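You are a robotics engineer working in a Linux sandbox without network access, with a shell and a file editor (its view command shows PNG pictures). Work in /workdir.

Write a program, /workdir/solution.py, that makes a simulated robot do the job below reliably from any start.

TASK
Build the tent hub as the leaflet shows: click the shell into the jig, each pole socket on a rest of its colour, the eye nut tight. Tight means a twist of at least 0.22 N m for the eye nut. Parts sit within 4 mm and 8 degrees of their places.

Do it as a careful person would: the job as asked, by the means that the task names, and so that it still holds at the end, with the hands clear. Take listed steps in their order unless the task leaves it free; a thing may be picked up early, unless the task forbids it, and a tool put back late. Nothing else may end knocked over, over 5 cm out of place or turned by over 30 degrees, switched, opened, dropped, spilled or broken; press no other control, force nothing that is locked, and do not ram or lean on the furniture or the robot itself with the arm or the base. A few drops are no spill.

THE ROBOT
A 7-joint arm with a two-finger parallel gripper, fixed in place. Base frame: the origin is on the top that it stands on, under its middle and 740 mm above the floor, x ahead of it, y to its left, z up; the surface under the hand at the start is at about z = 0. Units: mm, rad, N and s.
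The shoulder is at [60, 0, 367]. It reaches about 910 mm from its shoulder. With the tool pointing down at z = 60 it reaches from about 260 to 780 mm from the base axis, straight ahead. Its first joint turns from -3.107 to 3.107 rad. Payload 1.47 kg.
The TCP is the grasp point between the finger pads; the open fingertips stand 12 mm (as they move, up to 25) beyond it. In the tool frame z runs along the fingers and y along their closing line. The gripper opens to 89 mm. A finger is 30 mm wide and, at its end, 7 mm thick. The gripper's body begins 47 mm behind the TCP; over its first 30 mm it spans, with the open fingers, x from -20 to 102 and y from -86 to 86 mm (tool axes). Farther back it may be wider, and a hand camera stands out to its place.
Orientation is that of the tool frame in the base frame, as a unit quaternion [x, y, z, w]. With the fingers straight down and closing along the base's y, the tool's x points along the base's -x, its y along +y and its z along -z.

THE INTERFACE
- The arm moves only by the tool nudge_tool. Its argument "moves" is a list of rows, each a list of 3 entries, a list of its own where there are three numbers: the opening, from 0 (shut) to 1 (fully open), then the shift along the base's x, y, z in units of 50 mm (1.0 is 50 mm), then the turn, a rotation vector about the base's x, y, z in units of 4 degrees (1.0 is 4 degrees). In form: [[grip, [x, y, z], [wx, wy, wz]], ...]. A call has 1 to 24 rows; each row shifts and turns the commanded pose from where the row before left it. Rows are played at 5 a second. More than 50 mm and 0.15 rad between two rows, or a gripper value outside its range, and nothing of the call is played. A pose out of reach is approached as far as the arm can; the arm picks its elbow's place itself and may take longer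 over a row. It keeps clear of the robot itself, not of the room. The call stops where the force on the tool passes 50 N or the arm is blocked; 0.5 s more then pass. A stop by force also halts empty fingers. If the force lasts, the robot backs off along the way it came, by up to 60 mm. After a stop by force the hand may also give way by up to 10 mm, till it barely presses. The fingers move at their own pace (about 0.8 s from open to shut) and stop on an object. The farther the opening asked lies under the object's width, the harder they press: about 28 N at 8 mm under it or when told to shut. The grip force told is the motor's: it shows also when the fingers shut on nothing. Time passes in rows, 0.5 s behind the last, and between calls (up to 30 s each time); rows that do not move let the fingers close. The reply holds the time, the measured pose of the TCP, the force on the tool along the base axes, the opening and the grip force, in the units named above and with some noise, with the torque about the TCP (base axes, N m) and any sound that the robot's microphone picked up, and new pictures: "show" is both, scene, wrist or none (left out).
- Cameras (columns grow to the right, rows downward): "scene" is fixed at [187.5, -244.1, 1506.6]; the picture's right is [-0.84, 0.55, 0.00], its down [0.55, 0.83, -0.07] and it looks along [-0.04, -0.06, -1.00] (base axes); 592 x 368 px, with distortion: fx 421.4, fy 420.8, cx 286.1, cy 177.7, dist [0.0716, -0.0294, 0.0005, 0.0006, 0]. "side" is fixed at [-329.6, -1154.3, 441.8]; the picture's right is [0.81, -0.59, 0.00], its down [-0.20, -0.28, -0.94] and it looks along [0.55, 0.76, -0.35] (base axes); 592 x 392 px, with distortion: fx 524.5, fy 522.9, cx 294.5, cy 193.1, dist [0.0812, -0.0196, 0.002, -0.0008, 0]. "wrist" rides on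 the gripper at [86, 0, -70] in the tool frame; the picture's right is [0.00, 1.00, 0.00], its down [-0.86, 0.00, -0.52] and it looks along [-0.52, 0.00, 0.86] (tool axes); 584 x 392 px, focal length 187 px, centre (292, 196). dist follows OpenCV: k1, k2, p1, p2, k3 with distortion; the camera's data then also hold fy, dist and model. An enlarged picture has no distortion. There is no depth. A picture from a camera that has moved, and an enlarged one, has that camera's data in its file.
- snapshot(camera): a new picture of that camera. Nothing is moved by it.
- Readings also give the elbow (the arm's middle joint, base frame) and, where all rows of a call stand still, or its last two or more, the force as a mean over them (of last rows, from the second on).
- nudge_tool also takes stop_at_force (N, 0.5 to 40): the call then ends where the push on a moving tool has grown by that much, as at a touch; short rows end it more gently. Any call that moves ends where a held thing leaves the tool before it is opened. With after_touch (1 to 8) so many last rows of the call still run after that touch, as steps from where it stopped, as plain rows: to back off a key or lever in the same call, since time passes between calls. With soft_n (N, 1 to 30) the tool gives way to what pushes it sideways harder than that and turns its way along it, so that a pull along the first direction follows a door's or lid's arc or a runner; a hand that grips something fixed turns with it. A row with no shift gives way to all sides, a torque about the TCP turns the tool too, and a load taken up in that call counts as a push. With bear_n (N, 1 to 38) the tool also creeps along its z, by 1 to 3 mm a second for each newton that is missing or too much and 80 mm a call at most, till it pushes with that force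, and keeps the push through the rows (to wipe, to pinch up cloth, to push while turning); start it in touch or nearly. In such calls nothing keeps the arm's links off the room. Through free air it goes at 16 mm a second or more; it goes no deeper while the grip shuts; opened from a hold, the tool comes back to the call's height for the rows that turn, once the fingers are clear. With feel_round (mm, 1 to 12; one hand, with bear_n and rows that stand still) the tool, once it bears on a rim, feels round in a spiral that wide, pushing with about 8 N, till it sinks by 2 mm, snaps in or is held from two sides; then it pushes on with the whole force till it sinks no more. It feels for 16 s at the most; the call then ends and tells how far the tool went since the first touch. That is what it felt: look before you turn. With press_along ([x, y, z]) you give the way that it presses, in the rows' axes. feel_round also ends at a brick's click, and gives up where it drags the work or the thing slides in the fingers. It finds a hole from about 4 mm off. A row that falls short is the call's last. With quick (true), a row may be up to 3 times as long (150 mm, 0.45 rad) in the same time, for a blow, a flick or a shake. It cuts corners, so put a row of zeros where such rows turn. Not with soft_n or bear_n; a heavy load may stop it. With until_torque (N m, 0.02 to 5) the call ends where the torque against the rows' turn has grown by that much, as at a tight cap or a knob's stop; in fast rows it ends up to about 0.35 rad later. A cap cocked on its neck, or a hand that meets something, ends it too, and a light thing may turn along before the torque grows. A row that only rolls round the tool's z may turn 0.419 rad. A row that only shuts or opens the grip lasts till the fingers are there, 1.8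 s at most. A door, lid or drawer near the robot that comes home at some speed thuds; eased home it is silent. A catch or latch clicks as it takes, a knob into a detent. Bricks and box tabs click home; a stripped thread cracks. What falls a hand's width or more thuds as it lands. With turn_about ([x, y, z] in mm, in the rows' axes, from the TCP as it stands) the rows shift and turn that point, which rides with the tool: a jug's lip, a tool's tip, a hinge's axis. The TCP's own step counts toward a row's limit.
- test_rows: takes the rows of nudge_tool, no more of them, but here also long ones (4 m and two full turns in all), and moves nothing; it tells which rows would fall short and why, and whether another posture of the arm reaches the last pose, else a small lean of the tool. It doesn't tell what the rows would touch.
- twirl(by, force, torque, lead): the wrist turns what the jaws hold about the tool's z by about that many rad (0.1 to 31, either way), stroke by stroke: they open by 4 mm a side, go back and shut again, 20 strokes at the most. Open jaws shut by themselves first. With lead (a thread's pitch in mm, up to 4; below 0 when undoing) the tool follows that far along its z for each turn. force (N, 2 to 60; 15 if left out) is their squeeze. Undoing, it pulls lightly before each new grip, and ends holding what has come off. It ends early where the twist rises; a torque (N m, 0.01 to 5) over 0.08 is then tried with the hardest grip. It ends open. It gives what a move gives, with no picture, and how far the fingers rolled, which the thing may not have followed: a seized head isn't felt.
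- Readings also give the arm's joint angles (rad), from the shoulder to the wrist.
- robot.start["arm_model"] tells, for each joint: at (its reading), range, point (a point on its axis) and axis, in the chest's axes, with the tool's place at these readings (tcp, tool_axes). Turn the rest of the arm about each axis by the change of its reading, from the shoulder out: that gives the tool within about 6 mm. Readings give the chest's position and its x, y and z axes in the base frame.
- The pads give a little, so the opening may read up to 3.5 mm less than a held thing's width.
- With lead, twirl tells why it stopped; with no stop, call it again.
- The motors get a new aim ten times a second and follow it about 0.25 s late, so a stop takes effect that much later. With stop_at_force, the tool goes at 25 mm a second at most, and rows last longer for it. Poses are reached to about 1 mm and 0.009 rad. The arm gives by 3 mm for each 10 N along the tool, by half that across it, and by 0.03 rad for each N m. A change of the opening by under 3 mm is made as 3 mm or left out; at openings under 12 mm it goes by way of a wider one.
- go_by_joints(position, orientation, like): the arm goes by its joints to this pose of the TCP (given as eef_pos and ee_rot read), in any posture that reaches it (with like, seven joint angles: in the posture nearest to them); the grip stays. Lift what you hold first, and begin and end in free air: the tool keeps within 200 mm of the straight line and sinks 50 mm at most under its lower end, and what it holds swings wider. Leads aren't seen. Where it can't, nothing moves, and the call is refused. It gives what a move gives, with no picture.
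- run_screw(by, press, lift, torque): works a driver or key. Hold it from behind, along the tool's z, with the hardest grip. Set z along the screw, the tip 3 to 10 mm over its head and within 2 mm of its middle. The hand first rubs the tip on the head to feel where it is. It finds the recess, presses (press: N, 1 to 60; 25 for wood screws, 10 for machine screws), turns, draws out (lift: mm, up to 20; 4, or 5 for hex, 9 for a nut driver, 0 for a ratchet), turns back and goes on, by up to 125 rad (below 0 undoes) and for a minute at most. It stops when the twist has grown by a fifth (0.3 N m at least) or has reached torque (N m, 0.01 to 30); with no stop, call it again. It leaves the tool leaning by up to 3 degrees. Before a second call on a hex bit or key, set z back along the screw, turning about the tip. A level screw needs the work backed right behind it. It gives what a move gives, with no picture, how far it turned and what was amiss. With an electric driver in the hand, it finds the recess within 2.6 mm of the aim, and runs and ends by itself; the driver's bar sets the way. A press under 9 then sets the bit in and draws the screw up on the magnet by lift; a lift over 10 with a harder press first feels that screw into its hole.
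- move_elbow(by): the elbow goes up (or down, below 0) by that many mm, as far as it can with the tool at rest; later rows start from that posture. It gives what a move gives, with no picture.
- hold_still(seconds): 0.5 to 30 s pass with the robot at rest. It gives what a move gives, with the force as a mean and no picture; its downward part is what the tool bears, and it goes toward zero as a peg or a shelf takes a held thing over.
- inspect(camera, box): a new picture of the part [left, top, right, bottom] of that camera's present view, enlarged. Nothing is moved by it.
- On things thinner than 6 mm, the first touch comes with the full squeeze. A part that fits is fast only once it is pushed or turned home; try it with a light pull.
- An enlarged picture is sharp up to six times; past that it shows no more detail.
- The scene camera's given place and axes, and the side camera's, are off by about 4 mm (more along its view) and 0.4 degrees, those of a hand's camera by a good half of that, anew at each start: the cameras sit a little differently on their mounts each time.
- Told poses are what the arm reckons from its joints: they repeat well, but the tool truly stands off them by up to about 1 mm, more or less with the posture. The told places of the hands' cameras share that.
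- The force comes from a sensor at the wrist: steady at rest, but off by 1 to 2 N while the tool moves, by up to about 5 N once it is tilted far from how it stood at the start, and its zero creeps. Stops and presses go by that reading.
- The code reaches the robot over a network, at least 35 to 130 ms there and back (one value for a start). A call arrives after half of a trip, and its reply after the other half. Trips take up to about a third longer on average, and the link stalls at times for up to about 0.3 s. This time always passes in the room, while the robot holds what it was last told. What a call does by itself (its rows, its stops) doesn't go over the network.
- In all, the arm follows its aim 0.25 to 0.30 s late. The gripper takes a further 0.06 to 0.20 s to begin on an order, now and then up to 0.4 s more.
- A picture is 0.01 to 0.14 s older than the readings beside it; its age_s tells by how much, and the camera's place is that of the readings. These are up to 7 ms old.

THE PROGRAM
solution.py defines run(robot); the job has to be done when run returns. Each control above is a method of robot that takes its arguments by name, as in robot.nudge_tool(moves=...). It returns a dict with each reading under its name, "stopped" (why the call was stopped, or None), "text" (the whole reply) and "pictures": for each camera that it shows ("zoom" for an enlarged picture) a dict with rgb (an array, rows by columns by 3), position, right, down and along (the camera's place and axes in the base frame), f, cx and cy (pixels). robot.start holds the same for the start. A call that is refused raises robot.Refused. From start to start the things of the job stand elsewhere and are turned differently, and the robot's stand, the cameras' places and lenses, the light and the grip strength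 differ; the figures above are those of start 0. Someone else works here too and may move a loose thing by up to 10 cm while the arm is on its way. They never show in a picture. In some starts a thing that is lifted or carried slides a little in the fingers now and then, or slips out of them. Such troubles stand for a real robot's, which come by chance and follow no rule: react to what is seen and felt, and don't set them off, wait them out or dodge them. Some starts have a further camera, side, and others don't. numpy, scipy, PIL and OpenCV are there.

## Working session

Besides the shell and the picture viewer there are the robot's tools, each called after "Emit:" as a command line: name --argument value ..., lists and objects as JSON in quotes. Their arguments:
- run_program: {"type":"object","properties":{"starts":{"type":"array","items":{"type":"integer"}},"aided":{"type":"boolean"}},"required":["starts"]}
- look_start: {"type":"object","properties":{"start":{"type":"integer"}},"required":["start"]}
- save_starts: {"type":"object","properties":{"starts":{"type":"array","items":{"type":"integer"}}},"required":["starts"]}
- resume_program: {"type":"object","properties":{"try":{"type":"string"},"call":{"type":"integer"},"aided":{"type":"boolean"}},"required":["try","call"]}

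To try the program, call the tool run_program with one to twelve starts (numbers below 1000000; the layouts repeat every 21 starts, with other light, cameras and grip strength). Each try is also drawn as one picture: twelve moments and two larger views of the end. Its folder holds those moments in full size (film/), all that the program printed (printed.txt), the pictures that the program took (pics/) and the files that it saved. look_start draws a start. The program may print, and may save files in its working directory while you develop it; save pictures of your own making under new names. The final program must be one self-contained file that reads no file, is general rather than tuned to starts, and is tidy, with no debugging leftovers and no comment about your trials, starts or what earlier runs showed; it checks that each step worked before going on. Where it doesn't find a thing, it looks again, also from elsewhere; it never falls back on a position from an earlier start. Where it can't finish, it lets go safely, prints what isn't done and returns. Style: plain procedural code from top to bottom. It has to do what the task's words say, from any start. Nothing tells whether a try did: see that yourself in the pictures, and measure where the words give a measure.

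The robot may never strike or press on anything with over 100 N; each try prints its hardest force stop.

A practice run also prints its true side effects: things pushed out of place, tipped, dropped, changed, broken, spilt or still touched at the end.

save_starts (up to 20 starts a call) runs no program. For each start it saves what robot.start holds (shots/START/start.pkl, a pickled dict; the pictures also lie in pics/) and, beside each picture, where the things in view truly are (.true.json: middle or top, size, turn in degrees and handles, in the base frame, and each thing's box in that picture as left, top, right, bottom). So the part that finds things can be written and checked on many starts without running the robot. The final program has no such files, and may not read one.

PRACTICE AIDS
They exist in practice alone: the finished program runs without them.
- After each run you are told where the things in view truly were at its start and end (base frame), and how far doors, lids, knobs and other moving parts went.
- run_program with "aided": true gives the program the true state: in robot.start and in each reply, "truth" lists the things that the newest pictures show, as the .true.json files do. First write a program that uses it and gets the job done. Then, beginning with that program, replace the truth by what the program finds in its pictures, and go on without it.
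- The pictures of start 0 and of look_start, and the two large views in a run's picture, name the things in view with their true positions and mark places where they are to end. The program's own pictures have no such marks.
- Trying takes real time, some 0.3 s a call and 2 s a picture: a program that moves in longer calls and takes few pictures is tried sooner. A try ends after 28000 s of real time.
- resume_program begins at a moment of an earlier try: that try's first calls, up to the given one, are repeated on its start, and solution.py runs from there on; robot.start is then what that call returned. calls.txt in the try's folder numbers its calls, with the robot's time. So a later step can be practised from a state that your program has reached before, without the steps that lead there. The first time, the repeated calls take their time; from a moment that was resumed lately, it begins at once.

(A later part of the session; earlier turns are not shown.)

```bash
cd /workdir/dev; cat p3_vision.py; cat p5_move.py; cat hooks.py; cat x12.py; cat resume.txt; cat build.sh
```

```text
# ---------------------------------------------------------------- finding things in pictures

def axes_of(picture):
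    pose = frame(picture['position'])
    pose[:3, :3] = Rotation.from_matrix(np.array([picture[k] for k in ('right', 'down', 'along')]).T).as_matrix()
    return pose


def view_of(picture, pose, screens=()):
    """A picture with its camera's pose and the (shape, pose) pairs that may hide things in it."""
    rgb = cv2.GaussianBlur(picture['rgb'].astype(np.float32), (0, 0), 0.8)
    return dict(rgb=rgb, tone=np.sqrt(rgb / 255), pose=pose, f=picture['f'], screens=list(screens),
                centre=np.array([picture['cx'], picture['cy']]) - 0.5, size=np.array(rgb.shape[1::-1]))


def project(view, points):
    local = put(inv(view['pose']), points)
    return view['centre'] + view['f'] * local[..., :2] / np.maximum(local[..., 2:], 1)


def pixel_size(view, point):
    return max(put(inv(view['pose']), point)[2], 30) / view['f']


def sample(image, pixels, border=cv2.BORDER_CONSTANT):
    pixels = np.asarray(pixels, np.float32).clip(-9999, 9999)
    return cv2.remap(image, pixels, None, cv2.INTER_LINEAR, borderMode=border)


def in_sight(view, points):
    pixels = project(view, points)
    seen = np.all((pixels > 2) & (pixels < view['size'] - 3), axis=-1)
    for shape, pose in view['screens']:
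        seen[seen] = ~hidden(shape, put(inv(pose), points[seen]), put(inv(pose), view['pose'][:3, 3]))
    return seen


def edges_of(view, name, pose, step):
    """A thing's outline in the base frame, where it lies in the picture, and its direction there."""
    points, ways = outline(MODELS[name]['shape'], put(inv(pose), view['pose'][:3, 3]), step)
    points, ahead = put(pose, points), put(pose, points + ways)
    pixels = project(view, points)
    return points, pixels, unit(project(view, ahead) - pixels)


def tinted(name, rgb):
    """Whether these colours can be those of the thing."""
    red, green, blue = np.moveaxis(rgb + 4, -1, 0)
    grey = np.maximum(red, blue) < 1.5 * np.minimum(red, blue)
    return {'red socket': (red > 1.65 * green) & (green - blue < 0.3 * (red - blue)),
            'blue socket': blue > 1.35 * red,
            'buffer ring': (green > 1.7 * blue) & (red < 1.6 * green),
            'washer': (red > 1.3 * blue) & (green > 1.15 * blue) | (red > 225),
            'jig': (red > 1.3 * blue) & (green > 1.1 * blue) | (blue > 200) & (red > 250),
            'socket rest': (red > 1.3 * blue) & (green > 1.1 * blue) | (blue > 200) & (red > 250),
            'shell': (np.abs(red - blue) < 0.4 * green + 14) & (green < 125)}.get(name, grey)


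def edge_field(view, blur):
    """Per pixel, the strength of the edge there times the cosine and sine of twice its angle."""
    key = ('field', round(blur * 2))
    if key not in view:
        scale = max(round(blur * 2) / 2, 1)
        tone = cv2.GaussianBlur(view['tone'], (0, 0), 0.5 * scale)
        gx, gy = (cv2.Sobel(tone, cv2.CV_32F, i, 1 - i, scale=scale / 4) for i in (1, 0))
        tensor = np.dstack([(gy * gy - gx * gx).sum(2), -2 * (gx * gy).sum(2), (gx * gx + gy * gy).sum(2)])
        tensor = cv2.GaussianBlur(tensor, (0, 0), 0.6 * scale)
        view[key] = tensor[..., :2] / (tensor[..., 2:] + 0.06 ** 2)
    return view[key]


def agreement(view, name, pose, shifts, grain):
    """How well the picture's edges agree with the thing's outline at each shift of the pose."""
    size = MODELS[name]['size']
    points, _, ways = edges_of(view, name, pose, max(size / 12, 2))
    if not len(points):
        return np.zeros(len(shifts))
    keep = np.linspace(0, len(points) - 1, min(len(points), int(40 + size))).astype(int)
    points, (u, v) = points[keep], ways[keep].T
    field = edge_field(view, 0.8 * grain / pixel_size(view, points.mean(0)))
    camera = inv(view['pose'])
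    local = put(camera, points).astype(np.float32) + (shifts @ camera[:3, :3].T).astype(np.float32)[:, None]
    found = sample(field, view['centre'].astype(np.float32) + view['f'] * local[..., :2] / np.maximum(local[..., 2:], 1))
    return (found[..., 0] @ (u * u - v * v) + found[..., 1] @ (2 * u * v)) / len(points)


def grid(radius, step):
    line = np.arange(-int(radius / step), int(radius / step) + 1) * step
    points = np.stack(np.meshgrid(line, line, [0.0]), -1).reshape(-1, 3)
    return points[np.linalg.norm(points, axis=1) <= radius]


def level_attitudes(name, grain):
    """The thing lying on the table at the origin, turned every way."""
    thing = MODELS[name]
    return [frame(turn=turn * Z) @ thing['lying'] for turn in np.arange(0, thing['repeat'] or 1e-6, 1.5 * grain / thing['size'])]


def search(views, name, places, grain, count=1, attitudes=None, facing=None):
    """The best (score, pose) pairs of a thing at one of the places: level or in one of the attitudes,
    and turned any way or facing a point."""
    thing, view, corners = MODELS[name], views[-1], corners_of(name)
    attitudes = attitudes or level_attitudes(name, grain)
    places = places[np.any([in_sight(v, places + 10 * Z) for v in views], axis=0)]
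    cell_size = 0.25 * min(v['pose'][2, 3] for v in views)
    cells = np.floor(places[:, 0] / cell_size) * 1000 + np.floor(places[:, 1] / cell_size)
    results = []
    for cell, attitude in product(np.unique(cells), attitudes):
        middle = places[cells == cell].mean(0)
        pose, shifts = moved(attitude, middle), places[cells == cell] - middle
        shifts = shifts[shifts[:, 2] + put(pose, corners)[:, 2].min() > -4]
        if not len(shifts) or facing is not None and unit(facing - middle) @ pose[:3, 1] > -0.5:
            continue
        if len(thing['painted']):
            colours = sample(view['rgb'], project(view, put(pose, thing['painted'][::2]) + shifts[:, None]))
            shifts = shifts[(tinted(name, colours) & colours.any(-1)).mean(1) > 0.55]
        if len(shifts):
            scores = np.mean([agreement(v, name, pose, shifts, grain) for v in views], axis=0)
            results += [(scores[i], moved(pose, shifts[i])) for i in np.argsort(-scores)[:1 if len(attitudes) > 1 else 8]]
    best = []
    for score, pose in sorted(results, key=lambda result: -result[0]):
        if len(best) < count and all(np.linalg.norm(middle_of(name, pose) - middle_of(name, other)) > 15 for _, other in best):
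            best.append((score, pose))
    return best


def middle_of(name, pose):
    return put(pose, inv(MODELS[name]['lying'])[:3, 3] * Z)


def measure(view, name, pose, reach):
    """Match the outline with the nearest edges. Gives, for each point that is in sight, its place,
    the direction across the outline, how far the edge lies that way (mm) and the edge's weight."""
    scale = pixel_size(view, middle_of(name, pose))
    points, pixels, ways = edges_of(view, name, pose, max(1.2, 3 * scale))
    seen = in_sight(view, points)
    points, pixels, ways = points[seen], pixels[seen], ways[seen]
    if len(points) < 12:
        return np.zeros((0, 3)), np.zeros((0, 3)), np.zeros(0), np.zeros(0)
    across = ways[:, ::-1] * [1, -1]
    span = int(np.clip(reach / scale, 2, 30))
    steps = np.arange(-span - 2, span + 3)
    left, mid, right = (sample(view['tone'], (pixels + a * ways)[:, None] + steps[:, None] * across[:, None],
                               cv2.BORDER_REPLICATE) for a in (-1.5, 0, 1.5))
    profile = (left + mid + right) / 3
    slope = np.linalg.norm(profile[:, 2:] - profile[:, :-2], axis=-1)
    inner = slope[:, 1:-1]
    crooked = np.linalg.norm(right - left, axis=-1)[:, 2:-2]
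    strength = (inner >= slope[:, 2:]) * (inner >= slope[:, :-2]) * inner / (inner + crooked + 0.035)
    row, best = np.arange(len(points)), (strength * np.exp(-(steps[2:-2] / span) ** 2)).argmax(1)
    a, b, c = slope[row, best], slope[row, best + 1], slope[row, best + 2]
    offset = steps[2:-2][best] + np.clip(0.5 * (a - c) / (a - 2 * b + c - 1e-9), -0.5, 0.5)
    local = put(inv(view['pose']), points)
    normal = np.column_stack([across, -(across * local[:, :2]).sum(1) / local[:, 2]])
    length = np.linalg.norm(normal, axis=1)
    normal = normal @ view['pose'][:3, :3].T / length[:, None]
    return points, normal, offset * local[:, 2] / view['f'] / length, strength[row, best]


def solve(slopes, offsets, weights, slack, drift, reach):
    """Robust least squares, with each unknown held to its first value within its slack."""
    step, hold = np.zeros(len(slack)), 1 / np.asarray(slack, float) ** 2
    for _ in range(6):
        w = weights / (1 + ((offsets - slopes @ step) / max(reach / 3, 0.2)) ** 2)
        step = np.linalg.solve(slopes.T @ (slopes * w[:, None]) + np.diag(hold), slopes.T @ (w * offsets) - hold * drift)
    return step


def fit(views, name, pose, slack, reaches=(3, 2, 1.2, 0.8, 0.6)):
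    """Refine a pose on the edges in the views. The slack tells how far it may shift (mm) and turn
    (rad) along the three axes. Gives the pose and the share of its outline that the last view shows."""
    drift = np.zeros(6)
    for reach in reaches:
        pivot = middle_of(name, pose)
        points, normals, offsets, weights = map(np.concatenate, zip(*(measure(v, name, pose, reach) for v in views)))
        if not len(points):
            return pose, 0
        slopes = np.hstack([normals, np.cross(points - pivot, normals)])
        step = solve(slopes, offsets, weights * 300 * len(views) / len(points), slack, drift, reach)
        pose = frame(pivot + step[:3], step[3:]) @ frame(-pivot) @ pose
        drift += step
    return pose, quality(views[-1], name, pose)


def quality(view, name, pose):
    """From 0 to 1: how well the edges and the colour in the view bear out this pose."""
    tolerance = max(0.7, 1.2 * pixel_size(view, middle_of(name, pose)))
    _, _, offsets, weights = measure(view, name, pose, 2 * tolerance)
    painted = put(pose, MODELS[name]['painted'])
    painted = painted[in_sight(view, painted)]
    if not len(offsets):
        return 0
    good = np.mean(weights * np.exp(-(offsets / tolerance) ** 2))
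    if len(painted) < 3 or view.get('edges only'):
        return good
    return good if tinted(name, sample(view['rgb'], project(view, painted)[None])).mean() >= 0.5 else 0.6 * good


def calibrate(views, jig):
    """Fit the jig's pose and the error of the camera's mount together, on views from several sides."""
    told, fix, drift = [view['pose'] for view in views], np.eye(4), np.zeros(12)
    for reach in (8, 6, 4, 3, 2, 1.5, 1, 1):
        parts = []
        for view, pose in zip(views, told):
            view['pose'] = pose @ fix
            points, normals, offsets, weights = measure(view, 'jig', jig, reach)
            axes, eye = view['pose'][:3, :3], view['pose'][:3, 3]
            parts.append((np.hstack([normals, np.cross(points - jig[:3, 3], normals),
                                     -normals @ axes, -np.cross(points - eye, normals) @ axes]), offsets, weights))
        step = solve(*map(np.concatenate, zip(*parts)), [20, 20, 0.01, 1e-5, 1e-5, 0.2] + [3] * 3 + [0.006] * 3, drift, reach)
        jig, fix, drift = moved(jig, step[:3], step[3:6]), fix @ frame(step[6:9], step[9:]), drift + step
    for view, pose in zip(views, told):
        view['pose'] = pose @ fix
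    return jig, fix


def share_seen(view, name, pose):
    points = edges_of(view, name, pose, MODELS[name]['size'] / 10)[0]
    return in_sight(view, points).sum() / max(len(points), 1)


# ---------------------------------------------------------------- moving and looking

WRIST_CAMERA = (85.7, 0, -69.8)


def note(reply):
    tool = frame(reply['eef_pos'] + state['bias'], Rotation.from_quat(reply['ee_rot']).as_rotvec())
    heard = reply['text'].partition('heard:')[2]
    state.update(reply=reply, tool=tool, joints=np.array(reply['joint angles']), width=reply['gripper_width'],
                 force=np.array(reply['contact_force']), clicked='snap' in heard or state['clicked'] and 'pop' not in heard)
    if reply['stopped']:
        state['aim'] = tool
    return reply


def move(robot, poses, step=30, swing=0.12, **options):
    """Go through the poses in straight rows. Tells whether the arm got through unstopped."""
    rows = []
    for pose in poses:
        shift, turn = gap(state['aim'], pose)
        count = int(np.ceil(max(np.linalg.norm(shift) / step, np.linalg.norm(turn) / swing) - 1e-3))
        places = np.linspace(state['aim'][:3, 3], pose[:3, 3], count + 1).round(1)  # the arm takes steps of 0.1 mm
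        rows += [[state['opening'] / 89, (way / 50).tolist(), (turn / count / 4 / DEG).tolist()] for way in np.diff(places, axis=0)]
        state['aim'] = pose
    return not any(note(robot.nudge_tool(moves=rows[i:i + 24], **options))['stopped'] for i in range(0, len(rows), 24))


def stay(robot, count=1, **options):
    return note(robot.nudge_tool(moves=[[state['opening'] / 89, [0, 0, 0], [0, 0, 0]]] * count, **options))


def set_opening(robot, opening):
    state['opening'] = float(np.clip(opening, 0, 89))
    stay(robot)


def lift(robot, height, **options):
    return move(robot, [moved(state['aim'], height * Z)], **options)


def settle(robot, pose, point):
    """Correct small lags of the joints, so that the point, which rides with the tool, is over its place."""
    local = put(inv(pose), point)
    for _ in range(3):
        miss = point - put(state['tool'], local)
        if np.hypot(*miss[:2]) < 0.5 or not move(robot, [moved(state['aim'], 0.6 * miss * [1, 1, 0])]):
            return


def travel(robot, goal, joints=None):
    """Go to the goal round everything that is known. Tells whether the tool got there."""
    held = state['held']
    load = put(inv(state['grip']), corners_of(held['name'])) if held else np.zeros((1, 3))
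    way = route(goal, postures(goal[None])[0][0] if joints is None else joints, load)
    if way is None:
        state['refused'].append(goal)
        return False
    up, legs, down = way
    if np.abs(up[-1] - state['tool']).max() > 2 and not move(robot, up):
        return False
    for pose, angles in legs:
        try:
            note(robot.go_by_joints(position=(pose[:3, 3] - state['bias']).tolist(), like=angles.tolist(),
                                    orientation=Rotation.from_matrix(pose[:3, :3]).as_quat().tolist()))
        except robot.Refused:
            state['refused'].append(goal)
            return False
        if state['reply']['stopped']:
            return False
        state['aim'] = pose
    return move(robot, down)


def camera_view(camera):
    """Where a camera is now, as a view without a picture."""
    picture = state['cameras'][camera]
    pose = state['tool'] @ state['mount'] if camera == 'wrist' else axes_of(picture)
    return dict(pose=pose @ state['fix'][camera], f=picture['f'], centre=np.array([picture['cx'], picture['cy']]),
                size=np.array(picture['rgb'].shape[1::-1]), screens=[])


def take(robot, camera, centre, zoom):
    """An enlarged view round a pixel of the camera."""
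    size = camera_view(camera)['size']
    half = size / 2 / np.clip(zoom, 1, 6)
    centre = np.clip(centre, half, size - half)
    picture = robot.inspect(camera=camera, box=np.round([*(centre - half), *(centre + half)]).tolist())['pictures']['zoom']
    screens = [(MODELS[t['name']]['shape'], t['pose']) for t in things_named('leaflet') + things_named('stand')]
    return view_of(picture, axes_of(picture) @ state['fix'][camera], screens + [(hand_shape(state['width'])[1:], state['tool'])])


def look(robot, points, margin, camera='wrist'):
    """A view that holds the points and a margin round them."""
    whole = camera_view(camera)
    pixels = project(whole, points)
    span = np.ptp(pixels, axis=0) + 2 * margin / pixel_size(whole, points.mean(0))
    return take(robot, camera, (pixels.min(0) + pixels.max(0)) / 2, (whole['size'] / span).min())


# ---- development hooks
import pickle as _pickle, time as _time, re as _re
_LOG = []
_calls = [0]
_truth = {}
_say = open('trace.txt', 'w')
def SAY(*a): print(*a, file=_say, flush=True)
def _p(pose): return '%s tilt %.1f yaw %.1f' % (pose[:3, 3].round(1), np.arccos(np.clip(abs(pose[2, 2]), 0, 1)) / DEG, heading(pose[:3, 0] if abs(pose[2,2])>.7 else pose[:3, 2]) / DEG)
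_NAMES = {'hub shell': 'shell', 'hub cover': 'cover', 'thick washer': 'washer', 'red pole socket': 'red socket', 'blue pole socket': 'blue socket'}
def TRUTH():
    for t in state['things']: SAY('   thing', t['name'], _p(t['pose']), t.get('mark', ''))
def CHECKPOINT(robot, label):
    SAY('CHECKPOINT', label, 'call', _calls[0])
    _pickle.dump({k: v for k, v in state.items() if k not in ('reply', 'cameras')}, open('cp%d.pkl' % _calls[0], 'wb'))
class _Robot:
    def __init__(self, robot): self.r = robot; self.start = robot.start; self.Refused = robot.Refused
    def __getattr__(self, name):
        def call(**kw):
            _calls[0] += 1; _after()
            try: r = getattr(self.r, name)(**kw)
            except self.r.Refused as e:
                SAY(_calls[0], name, 'REFUSED', e); _calls[0] -= 1; raise
            if 'eef_pos' in r:
                extra = [l for l in r['text'].split('\n') if not _re.match(r"time_s|eef_pos|ee_rot|contact_f|torque:|gripper_w|grasp_f|joint|elbow|chest|stopped in|truth", l)]
                opts = {k: (np.round(v, 2) if np.ndim(v) else round(v, 2)) for k, v in kw.items() if k not in ('moves', 'position', 'orientation', 'like')}
                SAY(_calls[0], name[:5], len(kw.get('moves', [])) or '', opts or '', 't%.0f' % r['time_s'], np.array(r['eef_pos']), 'F', r['contact_force'], 'T', r['torque'][2], 'w', r['gripper_width'], r['grasp_force'],
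                    np.round(r['joint angles'], 2) if name == 'go_by_joints' else '', (r['stopped'] or '')[:60], ' | '.join(extra)[:300])
            for t in r.get('truth', []) if isinstance(r.get('truth'), list) else []:
                _truth.setdefault('all', {})[(t['name'], tuple(t['centre']))] = t
            if 'truth' in r: _truth['last'] = r['truth']
            return r
        return call
def _things(): return [dict(name=t['name'], pose=t['pose'].copy(), seated=t.get('seated'), held=t is state['held']) for t in state['things']]
def _after():
    if _LOG and 'after' not in _LOG[-1]: _LOG[-1]['after'] = dict(things=_things(), grip=state.get('grip'))
_take = take
def take(robot, camera, centre, zoom):
    v = _take(robot, camera, centre, zoom)
    _LOG.append(dict(camera=camera, call=_calls[0], tool=state['tool'].copy(), width=state['width'], pose=v['pose'].copy(), fix=state['fix'][camera].copy(),
                     f=v['f'], centre=v['centre'], joints=state['joints'], things=_things(),
                     held=state['held'] and state['held']['name'], grip=state.get('grip'), truth=_truth.get('last')))
    SAY(_calls[0], 'picture', len(_LOG) - 1, camera, 'zoom %.1f' % zoom)
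    return v
def _wrap(name, before=None, after=None):
    f = globals()[name]
    def g(*a, **k):
        t0 = _time.process_time(); b = before(*a, **k) if before else None
        r = f(*a, **k)
        s = after(r, b, *a, **k) if after else ''
        if s is not None: SAY('  >', name, s, '(%.1fs)' % (_time.process_time() - t0))
        return r
    globals()[name] = g
_wrap('refit', None, lambda r, b, view, thing, reach: '%s q %.2f %s moved %s' % (thing['name'], r[1], _p(r[0]), (r[0] - thing['pose'])[:3, 3].round(1)))
_wrap('examine_held', lambda robot: inv(state['grip']), lambda r, b, robot: '%s %s %s change %s turn %s q %s' % (state['held']['name'], r, inv(state['grip'])[:3, 3].round(1), gap(b, inv(state['grip']))[0].round(1), (gap(b, inv(state['grip']))[1] / DEG).round(1), np.round([_qs[-11], max(_qs[-11:-2]), *_qs[-2:]], 2)))
def _slide(b):
    name = state['held']['name']; out = ''
    for t in _truth.get('last') or []:
        mid = middle_of(name, state['tool'] @ b) if name != 'eye nut' else put(state['tool'] @ b, 25.7 * Z)
        if _NAMES.get(t['name'], t['name']) == name and np.linalg.norm(np.array(t['centre']) - mid) < 45:
            d = np.array(t['centre']) - mid
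            out += ' TRUE d %s tool %s tilt %s tooltilt %.0f' % (d.round(1), (d @ state['tool'][:3, :3]).round(1), t.get('tilt'), np.arccos(-state['tool'][2, 2]) / DEG)
    return out
_wrap('examine_held', lambda robot: inv(state['grip']), lambda r, b, robot: _slide(b) or None)
_wrap('tighten', None, lambda r, b, robot, axis: 'end %s' % r.round(1))
_wrap('plan_pick', None, lambda r, b, thing, errand: '%s %s cost %.1f %s op %s' % (thing['name'], errand, r[0], r[1] is not None and _p(r[1]), r[3]))
_wrap('route', None, lambda r, b, *a: 'NONE' if r is None else None)
_wrap('survey', None, lambda r, b, *a: 'missing %s' % missing())
_wrap('locate', None, lambda r, b, views, name, c: '%s mark %.2f %s' % (name, r[0], r[2] is not None and _p(r[2])))
_wrap('learn_room', None, lambda r, b, robot: 'jig %s fix %s %s' % (_p(jig_pose()), state['fix']['wrist'][:3, 3].round(1), state['rests']))
_wrap('in_place', None, lambda r, b, robot, thing, seat: '%s %s q %.2f off %s turn %s' % (thing['name'], r, _lastfit[1], gap(seat, _lastfit[0])[0].round(1), (gap(seat, _lastfit[0])[1] / DEG).round(1)))
_wrap('set_down', None, lambda r, b, robot, target, entry: 'left %.1f part %s target %s' % (height_over(target), _p(state['tool'] @ inv(state['grip'])), _p(target)))
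_wrap('adopt', lambda s, l: list(state['things']), lambda r, b, s, l: ' | '.join('%s %s' % (t['name'], _p(t['pose'])) for t in state['things'] if not any(t is o for o in b)) + ' best left: %s' % [(round(m, 2), n, p[:3, 3].round()) for m, n, p in sorted(s, key=lambda x: -x[0]) if n in missing() and not overlaps(n, p)][:2])
_wrap('handle', lambda robot, thing, errand: CHECKPOINT(robot, 'handle ' + thing['name']), lambda *a: None)
_wrap('pick', None, lambda r, b, robot, thing, errand: '%s %s %s' % (thing['name'], errand, r))
_wrap('plan_push', None, lambda r, b, thing: '%s %s' % (thing['name'], r and (_p(r[0]), r[2][:3, 3].round())))
_lastfit = [None, 0]; _qs = []
_fit = fit
def fit(*a):
    _lastfit[:] = _fit(*a); _qs.append(_lastfit[1]); return tuple(_lastfit)
_lastq = [0]
_quality = quality
def quality(*a):
    _lastq[0] = _quality(*a); return _lastq[0]
_run = run
def run(robot):
    np.set_printoptions(precision=2, suppress=True, linewidth=200, legacy='1.25')
    try:
        _run(_Robot(robot))
    finally:
        _pickle.dump(state.get('cameras'), open('cameras.pkl', 'wb'))
        _after()
        _pickle.dump(dict(log=_LOG, state={k: v for k, v in state.items() if k not in ('cameras', 'reply')}), open('log.pkl', 'wb'))
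def RESUME(robot, path, at):
    state.clear(); state.update(_pickle.load(open(path, 'rb')))
    state['cameras'] = _pickle.load(open(path.rsplit('/', 1)[0] + '/cameras.pkl', 'rb'))
    _calls[0] = at + 1
    state.setdefault('tried', []); state.setdefault('clicked', True)
    if state.get("held") is None and robot.start["gripper_width"] < 10: state["opening"] = 0
    stay(robot)
def run(robot):
    import glob, os
    r = robot.hold_still(seconds=0.5)
    wanted = [l.split() for l in open('/workdir/dev/resume.txt') if l.strip()]
    def off(w):
        s = _pickle.load(open('/workdir/runs/%s/cp%s.pkl' % tuple(w[:2]), 'rb'))
        return np.abs(s['joints'] - r['joint angles']).max()
    w = min(wanted, key=off); print('resume', w, off(w))
    RESUME(robot, '/workdir/runs/%s/cp%s.pkl' % tuple(w[:2]), int(w[2]))
    assert off(w) < 0.06
    steps = ['shell', 'buffer ring', 'sockets', 'cover', 'washer', 'eye nut']
    if any(t.get('seated') for t in things_named('cover')): steps = steps[3:]
    if len(w) > 3: steps = steps[:steps.index(w[3].replace('_', ' ')) + 1]
    for step in steps:
        mount_sockets(robot) if step == 'sockets' else mount(robot, step)
    CHECKPOINT(robot, 'done')
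    print('done')
031_start35 268 265
033_start25 257 258
031_start30 161 161 sockets
#!/bin/bash
# build.sh [extra files...] : core parts + extras
cd /workdir/dev; cat p1_geom.py p2_shapes.py p3_vision.py p4_plan.py p5_move.py p6_find.py p7_task.py "$@" > ../solution.py; python3 -c "import ast;ast.parse(open('/workdir/solution.py').read())"
```

```bash
cd /workdir/dev; cat p4_plan.py; cat sum.sh tr.sh sub.py
```

```text
# ---------------------------------------------------------------- the arm's reach and the room around it

SHOULDER = np.array([60.0, 0, 0])
HOVER = 58
state = {}


def frames(places, turns):
    poses = np.tile(np.eye(4), (len(turns), 1, 1))
    poses[:, :3, :3] = Rotation.from_rotvec(turns).as_matrix()
    poses[:, :3, 3] = places
    return poses


def put_all(poses, points):
    return points @ poses[:, :3, :3].transpose(0, 2, 1) + poses[:, None, :3, 3]


def arm_at(joints):
    """For rows of joint angles: the tool's pose, and a point on each joint's axis and its direction."""
    arm, pose, points, axes = state['arm'], np.tile(state['chest'], (len(joints), 1, 1)), [], []
    for angles, at, point, axis in zip(joints.T, arm['at'], arm['point'], arm['axis']):
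        points.append(pose[:, :3, :3] @ point + pose[:, :3, 3])
        axes.append(pose[:, :3, :3] @ axis)
        pose = pose @ frames(point, np.outer(angles - at, axis)) @ frame(-np.array(point))
    tool = frame(arm['tcp'], Rotation.from_matrix(np.transpose(arm['tool_axes'])).as_rotvec())
    return pose @ tool, np.stack(points, 1), np.stack(axes, 1)


def postures(poses, seeds=None):
    """Joint angles for tool poses, and a cost for each: high near the limits, infinite out of reach."""
    low, high = np.transpose(state['arm']['range'])
    joints = np.zeros((len(poses), 7)) + ([0, 0.4, 0, 2.1, 0, 0.6, 0] if seeds is None else seeds)
    if seeds is None:
        joints[:, 0] = heading((poses[:, :3, 3] - 200 * poses[:, :3, 2] - SHOULDER).T)
        joints[:, 6] = np.angle(np.exp(1j * (joints[:, 0] - heading(poses[:, :3, 1].T) - np.pi / 2)))
    for turn in range(30):
        tool, points, axes = arm_at(joints)
        error = np.hstack([(poses[:, :3, 3] - tool[:, :3, 3]) / 300,
                           Rotation.from_matrix(poses[:, :3, :3] @ tool[:, :3, :3].transpose(0, 2, 1)).as_rotvec()])
        slopes = np.dstack([np.cross(axes, tool[:, None, :3, 3] - points) / 300, axes])
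        square = slopes.transpose(0, 2, 1) @ slopes
        pull = -joints * [0, 0, 0.2, 0, 0.2, 0, 0] * (turn < 20 and seeds is None)
        rest = error[..., None] - slopes.transpose(0, 2, 1) @ pull[..., None]
        step = pull + (slopes @ np.linalg.solve(square + 0.002 * np.eye(6), rest))[..., 0]
        joints = np.clip(joints + step / np.maximum(np.abs(step).max(1, keepdims=True) / 0.4, 1), low + 0.08, high - 0.08)
    strain = np.column_stack([-0.6 - joints[:, 1], 0.9 - joints[:, 3], joints[:, 3] - 2.75, np.abs(joints[:, 4]) - 1,
                              np.abs(joints[:, 2]) - 0.35, 0.3 * (np.abs(joints[:, 6]) - 1.6),
                              8 * (0.1 - np.linalg.eigvalsh(square)[:, 0].clip(0) ** 0.5)])
    return joints, np.where(np.abs(error).max(1) < 0.002, ((strain.clip(0) / 0.3) ** 2).sum(1), np.inf)


def room_near(centre, cell, things):
    """For each of some heights, a map of the level distance to whatever stands higher."""
    origin = centre[:2] - 256 * cell
    solids = [put(t['pose'], s['corners']) for t in things for s in MODELS[t['name']]['shape']]
    solids = [c for c in solids if np.all(c[:, :2].max(0) > origin) and np.all(c[:, :2].min(0) < origin + 512 * cell)]
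    levels = np.unique([0, *range(20, 280, 30), *(np.ceil(c[:, 2].max() * 2 - 0.01) / 2 for c in solids)]).clip(0)
    maps = [np.zeros((512, 512), np.float32)]
    for level in levels:
        free = np.ones((512, 512), np.uint8)
        for corners in solids:
            above = corners[:, 2] > level + 0.01
            if above.any():
                high, low = corners[above, None], corners[~above]
                cut = low + (level - low[:, 2:]) / (high[..., 2:] - low[:, 2:]) * (high - low)
                points = np.vstack([corners[above], cut.reshape(-1, 3)])[:, :2]
                cv2.fillConvexPoly(free, cv2.convexHull(np.int32(np.round((points - origin) / cell))), 0)
        maps.append(cv2.distanceTransform(free, cv2.DIST_L2, 3).clip(0, 999) * cell)
    return dict(origin=origin, cell=cell, levels=levels, maps=np.array(maps))


def clearance(room, points, margins):
    """For each row of points, the least room to the side beyond their margins (below 0: blocked)."""
    column, row = np.moveaxis(np.round((points[..., :2] - room['origin']) / room['cell']).astype(int).clip(0, 511), -1, 0)
    return (room['maps'][np.searchsorted(room['levels'], points[..., 2] - margins), row, column] - margins).min(-1)


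def hand_clearance(room, poses, width, spare=0):
    points = []
    for s in hand_shape(width):
        points += [np.linspace(a, b, 10) for a, b in s['lines']]
        points += [(s['corners'] + s['corners'][:, None]).reshape(-1, 3) / 2]
    points = np.unique(np.vstack(points).round(1), axis=0)
    margins = 1 + spare + 0.07 * (fingertip(width) - points[:, 2])
    return clearance(room, put_all(poses, points), margins)


def arm_clearance(joints):
    """The room between the forearm or wrist and the table, the leaflet or what stands on the jig."""
    points = arm_at(joints)[1]
    points = np.concatenate([np.linspace(points[:, a], points[:, b], 7, axis=1) for a, b in ((3, 5), (5, 6))], axis=1)
    room = points[..., 2] - 25
    for thing in state['things']:
        if thing['name'] in ('leaflet', 'shell'):
            room = np.minimum(room, depth(MODELS[thing['name']]['shape'], put(inv(thing['pose']), points)))
    return room.min(1) - 70


def outward(place):
    return unit((place - SHOULDER) * [1, 1, 0])


def radius(places):
    return np.linalg.norm((places - SHOULDER)[..., :2], axis=-1)


def things_named(name):
    return [t for t in state['things'] if t['name'] == name]


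def others(thing):
    return [t for t in state['things'] if t is not thing]


def close_to(poses, pose, angle, distance):
    return np.abs((poses - pose)[:, :3] / [angle, angle, angle, distance]).max((1, 2)) < 1


def tried_before(poses):
    """A cost for tool poses that are much like those of earlier grips and pushes."""
    return 4 * sum(close_to(poses, pose, 0.2, 10) for pose in state['tried'])


def rated(poses, costs, room, width, spare=0):
    """Tool poses that are clear and in reach, as (cost, index, joints), the cheapest first."""
    free = hand_clearance(room, poses, width, spare)
    costs = costs + np.where(free < 0, np.inf, 3 / (1 + free.clip(0) / 1.5))
    for refused in state['refused']:
        costs[close_to(poses, refused, 0.15, 70)] = np.inf
    keep = np.flatnonzero(np.isfinite(costs))
    if not len(keep):
        return []
    joints, strain = postures(poses[keep])
    strain = np.maximum(strain, postures(poses[keep] + (frame(HOVER * Z) - np.eye(4)), joints)[1])
    costs = costs[keep] + strain + np.where(arm_clearance(joints) < 0, np.inf, 0)
    return [(costs[i], keep[i], joints[i]) for i in np.argsort(costs) if np.isfinite(costs[i])]


def legs_between(ends, angles, bend):
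    """Poses and joint angles from one end to the other, bent outward by so much, and so close together
    that the tool keeps its height between them."""
    bow = np.abs(arm_at(angles.mean(0)[None])[0][0] - ends.mean(0))[:3, 3] @ [0.15, 0.15, 1]
    angles = np.linspace(*angles, max(int(np.sqrt(bow / 35)) + 2, 4 if bend else 2))
    poses = arm_at(angles)[0]
    poses[:, 2, 3] = np.linspace(*ends[:, 2, 3], len(poses))
    poses[:, :3, 3] += bend * np.sin(np.linspace(0, np.pi, len(poses)))[:, None] * outward(poses[:, :3, 3])
    poses[[0, -1]] = ends
    return poses, *postures(poses, angles)


def way_out(pose, height, out, low):
    """The corners of a way from the pose up to the height and, if it is near the robot, so far outward.
    With low, the outward part comes first."""
    up, away = max(height - pose[2, 3], 0) * Z, out * (radius(pose[:3, 3]) < 320) * outward(pose[:3, 3])
    return np.array([pose, moved(pose, away if low else up), moved(pose, up + away)])


def route(goal, joints, load):
    """A low way to the goal: straight up, across in legs that the joints run, and straight down. Gives the
    poses of these three parts, or None. The load is points in the tool's axes."""
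    start, things = state['tool'], others(state['held'])
    room, open_room = (room_near((start[:3, 3] + goal[:3, 3]) / 2, 4, some)
                       for some in (things, [t for t in things if t['name'] != 'stand']))
    near = radius(np.array([start[:3, 3], goal[:3, 3]])).min() < 320
    exits = [(0, 0), (70, 0), (130, 0), (70, 1), (130, 1)] if near else [(0, 0)]
    options = product((0, 15, 30, 45, 60, 80, 100, 125, 150, 180, 220, 270, 330), exits, (0, -90, 70, -190))
    for rise, (out, low), bend in sorted(options, key=lambda option: option[0] + 0.2 * option[1][0] + 0.6 * abs(option[2])):
        ways = np.array([way_out(pose, min(start[2, 3], goal[2, 3]) + rise, out, low) for pose in (start, goal)])
        straight = np.linspace(ways[:, :2], ways[:, 1:], 12)
        slides = np.vstack(straight[:, :, 1 - low])
        if min(hand_clearance(room, slides, state['width'], -3).min(), clearance(open_room, put_all(slides, load), 5).min(),
               depth(MODELS['stand']['shape'], put_all(straight.reshape(-1, 4, 4)[2:], load)).min() - 3) < 0:
            continue
        angles, costs = postures(np.vstack([ways[:, 2], ways[:, 1]]), [state['joints'], joints] * 2)
        if np.isinf(costs[1::2]).any() or np.isinf(costs[::2]).any() and np.abs(ways[0, 2] - start).max() > 1:
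            continue
        poses, angles, costs = legs_between(ways[:, 2], angles[:2], bend)
        path = np.vstack([np.linspace(a, b, 30) for a, b in zip(angles, angles[1:])])
        across = arm_at(path)[0]
        if np.isfinite(costs[1:]).all() and min(hand_clearance(room, across, state['width'], 10).min(), arm_clearance(path).min(),
                                                clearance(room, put_all(across, load), 14).min()) > 0:
            return ways[0, 1:], list(zip(poses[1:], angles[1:])), ways[1, 1::-1]
    return None


# ---------------------------------------------------------------- choosing grips and places

# Width between the pads, height of the grip on the part, and how far below that the fingers may reach.
GRIPS = {'shell': (13.8, 42, 9), 'buffer ring': (36, 13, 4.5), 'cover': (38, 12, 6), 'washer': (29.8, 5.5, 4),
         'red socket': (17.8, 9, 7), 'blue socket': (17.8, 9, 7), 'eye nut': (38.8, 32, 5.8), 'standing nut': (8, 32, 11)}


def kind_of(thing):
    return 'standing nut' if thing['name'] == 'eye nut' and thing['pose'][2, 2] > 0.9 else thing['name']


def grip_at(point, closing, pitch, width, opening, below):
    """The tool's pose with the pads' lowest corner so far below the point, and a cost for how little
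    of the pads bears on the part."""
    down = unit(np.cross(closing, np.cross(-Z, closing)))
    along = np.cos(pitch) * down + np.sin(pitch) * np.cross(closing, down)
    side = np.cross(closing, along)
    below -= (opening / 2 + 7) * abs(closing[2])
    inset = min(15.5, below / (abs(side[2]) + np.sqrt(2 * abs(side[2] * along[2])) + 1e-6))
    deep = (below - inset * abs(side[2])) / max(-along[2], 0.1)
    pose = np.eye(4)
    pose[:3] = np.column_stack([side, closing, along,
                                point + np.sign(side[2]) * (15.5 - inset) * side - (fingertip(width) - deep) * along])
    return pose, (12 / deep + 6 / inset + 3 * (1 + along[2]) if deep > 1.8 else np.inf)


def grips_on(thing, opening):
    """All the ways to take a part where it lies: tool poses and their costs."""
    name, pose = kind_of(thing), thing['pose']
    width, height, below = GRIPS[name]
    pitches = np.arange(-42, 43, 7) * DEG
    if 'socket' in name:
        level = unit(np.cross(pose[:3, 2], Z))
        grips = [(put(pose, at * Z), side * put(frame(turn=roll * DEG * pose[:3, 2]), level), pitch, 0.1 * abs(at - 6))
                 for at in (-8, -1, 5, 10, 22, 34, 45) for side in (-1, 1) for roll in (-10, -5, 0, 5, 10) for pitch in pitches]
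    elif name == 'eye nut':
        grips = [(put(pose, height * Z), side * around(heading(pose[:3, 0]) + turn * DEG) if turn else side * pose[:3, 0], pitch, 0.2 * abs(turn))
                 for side in (-1, 1) for turn in (-20, -10, 0, 10, 20) for pitch in np.arange(-64, 65, 4) * DEG]
    elif name == 'standing nut':
        grips = [(put(pose, height * Z), side * pose[:3, 1], pitch, 3 * abs(pitch)) for side in (-1, 1) for pitch in pitches]
    else:
        grips = [(put(pose, height * Z), pose[:3, :3] @ way, pitch, 0) for way in around(np.arange(36) * 10 * DEG) for pitch in pitches]
    poses, costs = zip(*(grip_at(*grip[:3], width, opening, below) for grip in grips))
    return np.array(poses), np.array(costs) + [grip[3] for grip in grips]


def seats_for(name):
    """The poses in which the part is in its place on the jig."""
    jig = things_named('jig')[0]['pose']
    if 'socket' not in name:
        return [jig @ frame({'shell': 4.2, 'buffer ring': 18.2, 'cover': 36.2, 'washer': 53.7, 'eye nut': 61.4}[name] * Z)]
    seats = [jig @ frame(turn=angle * Z) @ frame([69, 0, 26], 91.5 * DEG * Y)
             for angle, colour in zip(SIXTHS, state['rests']) if colour == name]
    return [seat for seat in seats if all(np.linalg.norm((t['pose'] - seat)[:3, 3]) > 20
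                                          for t in state['things'] if t.get('seated'))]


def spun(poses, step):
    return np.array([pose @ frame(turn=angle * DEG * Z) for pose in poses for angle in range(0, 360, step)])


def free_spots(thing):
    """Places on the table, between the jig and where parts have lain, that have room around them."""
    jig = things_named('jig')[0]['pose'][:3, 3]
    spots = np.array([(jig + share * (place - jig)) * [1, 1, 0] for place in state['table'] for share in (1, 0.8, 0.6)])
    room = room_near(jig, 4, others(thing))
    free = clearance(room, spots[:, None] + 2 * Z, 0)
    cost = np.abs(radius(spots) - 490) / 60 + 150 / (free - MODELS[thing['name']]['size']).clip(1)
    return spots[np.argsort(cost)[:6]]


def targets_for(thing, errand):
    """The part's poses for an errand, their costs and the room around them. The errand is to 'seat' it,
    to 'stand' it up on the table or to 'shift' it to a free spot."""
    name = thing['name']
    if errand == 'seat':
        poses = spun(seats_for(name), {'shell': 60, 'red socket': 5, 'blue socket': 5}.get(name, 15))
        poses[:, 2, 3] += 8.5 * (name == 'buffer ring')
        return poses, np.zeros(len(poses)), room_near(poses[:, :3, 3].mean(0), 1, others(thing))
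    attitudes = [(resting_pose(thing), 0)]
    if errand == 'stand':
        attitudes = [(frame(12 * abs(np.sin(lean)) * Z, lean * X), 12 * abs(lean)) for lean in np.arange(-12, 13, 6) * DEG]
    poses, costs = map(np.array, zip(*[(frame(spot, turn * DEG * Z) @ attitude, cost + 0.3 * rank)
                                       for rank, spot in enumerate(free_spots(thing))
                                       for attitude, cost in attitudes for turn in range(0, 360, 20)]))
    if kind_of(thing) == 'eye nut' and errand == 'shift':
        pointing = (poses[:, :3, 2] * outward(poses[:, :3, 3])).sum(1)
        costs += 20 * (1 - np.abs(pointing)) + np.abs(radius(poses[:, :3, 3]) - 520 + 90 * pointing) / 40
    return poses, costs, room_near(poses[:, :3, 3].mean(0), 2.5, others(thing))


def resting_pose(thing):
    """The part as it would rest on the table at the origin, with the same side up."""
    lying = MODELS[thing['name']]['lying']
    up = thing['pose'][2, :3]
    if kind_of(thing) == 'standing nut':
        return np.eye(4)
    if 'socket' in thing['name']:
        return lying @ frame(turn=(np.pi - heading(up)) * Z)
    return lying @ frame(turn=np.pi * Z * (up @ lying[2, :3] < 0))


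def set_down_choices(width, grip, targets, spare=0):
    """Where the part, held with the tool at this pose in its own axes, can be let go:
    (cost, its pose, joint angles), the best first."""
    poses, costs, room = targets
    tools = poses @ grip
    keep = np.flatnonzero((tools[:, 2, 2] < -0.3) & (np.abs(tools[:, 2, 1]) < 0.35))
    costs = costs + 6 * (1 + tools[:, 2, 2]) + 30 * tools[:, 2, 1] ** 2
    return [(cost, poses[keep[i]], joints) for cost, i, joints in rated(tools[keep], costs[keep], room, width + 7, spare)]


def plan_pick(thing, errand):
    """The best grip on the part with which the errand can be done: (cost, tool pose, joint angles, opening)."""
    name, picks = kind_of(thing), []
    room, targets = room_near(thing['pose'][:3, 3], 1, others(thing)), targets_for(thing, errand)
    for extra, penalty in ((12, 0), (6.5, 1.5)):
        opening = GRIPS[name][0] + extra
        poses, costs = grips_on(thing, opening)
        costs += tried_before(poses) - 1.5 * close_to(poses, moved(state['tool'], -HOVER * Z), 0.28, 25)
        picks += [(cost + penalty, poses[i], joints, opening) for cost, i, joints in rated(poses, costs, room, opening)]
    best, tried = (np.inf, None, None, None), []
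    for cost, pose, joints, opening in sorted(picks, key=lambda pick: pick[0]):
        grip = inv(thing['pose']) @ pose
        kind = grip[:3, 1:].ravel() if name == 'eye nut' else grip[2, [0, 2, 3]]
        if cost + 0.5 > best[0]:
            break
        if not any(np.abs(kind - other).max() < 0.03 for other in tried):
            tried.append(kind)
            choices = set_down_choices(GRIPS[name][0], grip, targets)
            if choices and cost + 0.5 * choices[0][0] < best[0]:
                best = (cost + 0.5 * choices[0][0], pose, joints, opening)
    return best


def open_ways(thing, room, fixed_room):
    """The best level directions in which a part can slide into the open, as (cost, direction)."""
    name, pose = thing['name'], thing['pose']
    turns = np.array([0, 8, -8, 180, 188, 172] if 'socket' in name else range(0, 360, 15)) * DEG
    ways = []
    for way in around(heading(pose[:3, 2]) + turns):
        track = put(pose, MODELS[name]['painted']) + np.linspace(5, 55, 8)[:, None, None] * way
        if clearance(fixed_room, track, 2).min() > 0:
            end = radius(track[-1].mean(0))
            ways.append((150 / (clearance(room, track[-1] * [1, 1, 0] + 4 * Z, 0) + 15) + max(end - 650, 250 - end, 0) / 15, way))
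    return sorted(ways, key=lambda option: option[0])[:8]


def plan_push(thing):
    """A way to slide a part that can't be gripped into the open with the shut fingers, from behind or with their
    tips on it or in its hole: (the tool's first pose, its joint angles, its last pose), or None."""
    name, pose = thing['name'], thing['pose']
    middle, corners, hole = middle_of(name, pose), put(pose, corners_of(name)), put(pose, GRIPS[name][1] * Z) - 3 * Z
    room, full_room, fixed_room = (room_near(middle, 1, things) for things in (
        others(thing), state['things'], [t for t in others(thing) if t['name'] not in GRIPS or t.get('seated')]))
    heights = [height for height in corners[:, 2].min() + np.array([3, 10, 14]) if height < middle[2] + 9]
    options, leans = [], [(0, 0), *product((18, 36), (0, -35, 35, 180))]
    for (cost, way), quarter, (lean, side) in product(open_ways(thing, room, fixed_room), range(4), leans):
        tool = (frame(turn=lean * DEG * around(heading(outward(middle)) + (side - 90) * DEG))
                @ frame(turn=(heading(way) + quarter * np.pi / 2) * Z) @ frame(turn=np.pi * X))
        tips = put(tool, [(x, y, fingertip(0)) for x in (-15.5, 15.5) for y in (-7, 7)])
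        tip, rear = tips[tips[:, 2] < tips[:, 2].min() + 1].mean(0), middle + way * ((corners - middle) @ way).min()
        touches = [((rear - back * way) * [1, 1, 0] + height * Z, back, lean / 10 + height / 10 + back / 20 - quarter % 2 / 2)
                   for height in heights for back in (14, 24, 34)]
        touches.append((hole, 0, abs(tool[2, 1]) * 3 + 3 * (0.6 - abs(tool[2, 0])) if name == 'eye nut' else 8 + lean / 10))
        for point, back, extra in touches:
            first = moved(tool, point - tip)
            options.append((first, moved(first, 15 * Z * (back == 0)), moved(first, (back + 45) * way), cost + extra))
    if not options:
        return None
    firsts, touches, lasts, costs = map(np.array, zip(*options))
    costs[hand_clearance(full_room, touches, 0) < 0] = np.inf
    for share in (0.33, 0.67, 1):
        costs[hand_clearance(fixed_room, firsts + share * (lasts - firsts), 0) < 0] = np.inf
    for _, i, joints in rated(firsts, costs + tried_before(firsts), room, 0):
        if np.isfinite(postures(lasts[i:i + 1], joints)[1][0]):
            return firsts[i], joints, lasts[i]
    return None
#!/bin/bash
# sum.sh RUNPREFIX : only the unusual lines of each trace
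for d in /workdir/runs/$1*; do echo "== $(basename $d) pictures $(grep -c ' picture ' $d/trace.txt)"
grep -E 'missing|locate|pick .* False|route NONE|REFUSED|left the|pop|crack|thud|plan_push|in_place .* False|examine_held .* False|pick .* shift|feel_round|blocked|short' $d/trace.txt | sed -E "s/\{'bear_n.*\)\}/FEEL/; s/the held thing left the tool.*/DROP/; s/ \([0-9]\.[0-9]s\)//" | uniq | cut -c1-${W:-150} | head -${N:-25}; done
#!/bin/bash
# tr.sh RUN [from-pattern] : short trace (no plain moves)
f=$(ls -d /workdir/runs/$1*/trace.txt | head -1)
awk -v p="$2" 'p=="" || $0 ~ p {on=1} on' $f | grep -E '^  >|^CHECK|picture|stopped|heard|REFUSED|left the|^[A-Z]' | sed -E 's/ stopped in row ([0-9]+): the force on the tool changed by as much a/ TOUCH/; s/ \([0-9]\.[0-9]s\)//' | awk '/picture/ {printf "[p%s] ", $3; next} {print}' | cut -c1-${W:-200}
def sub(p,a,b):
    p='/workdir/dev/'+p; s=open(p).read(); assert s.count(a)==1,(p,s.count(a),a); open(p,'w').write(s.replace(a,b))
```

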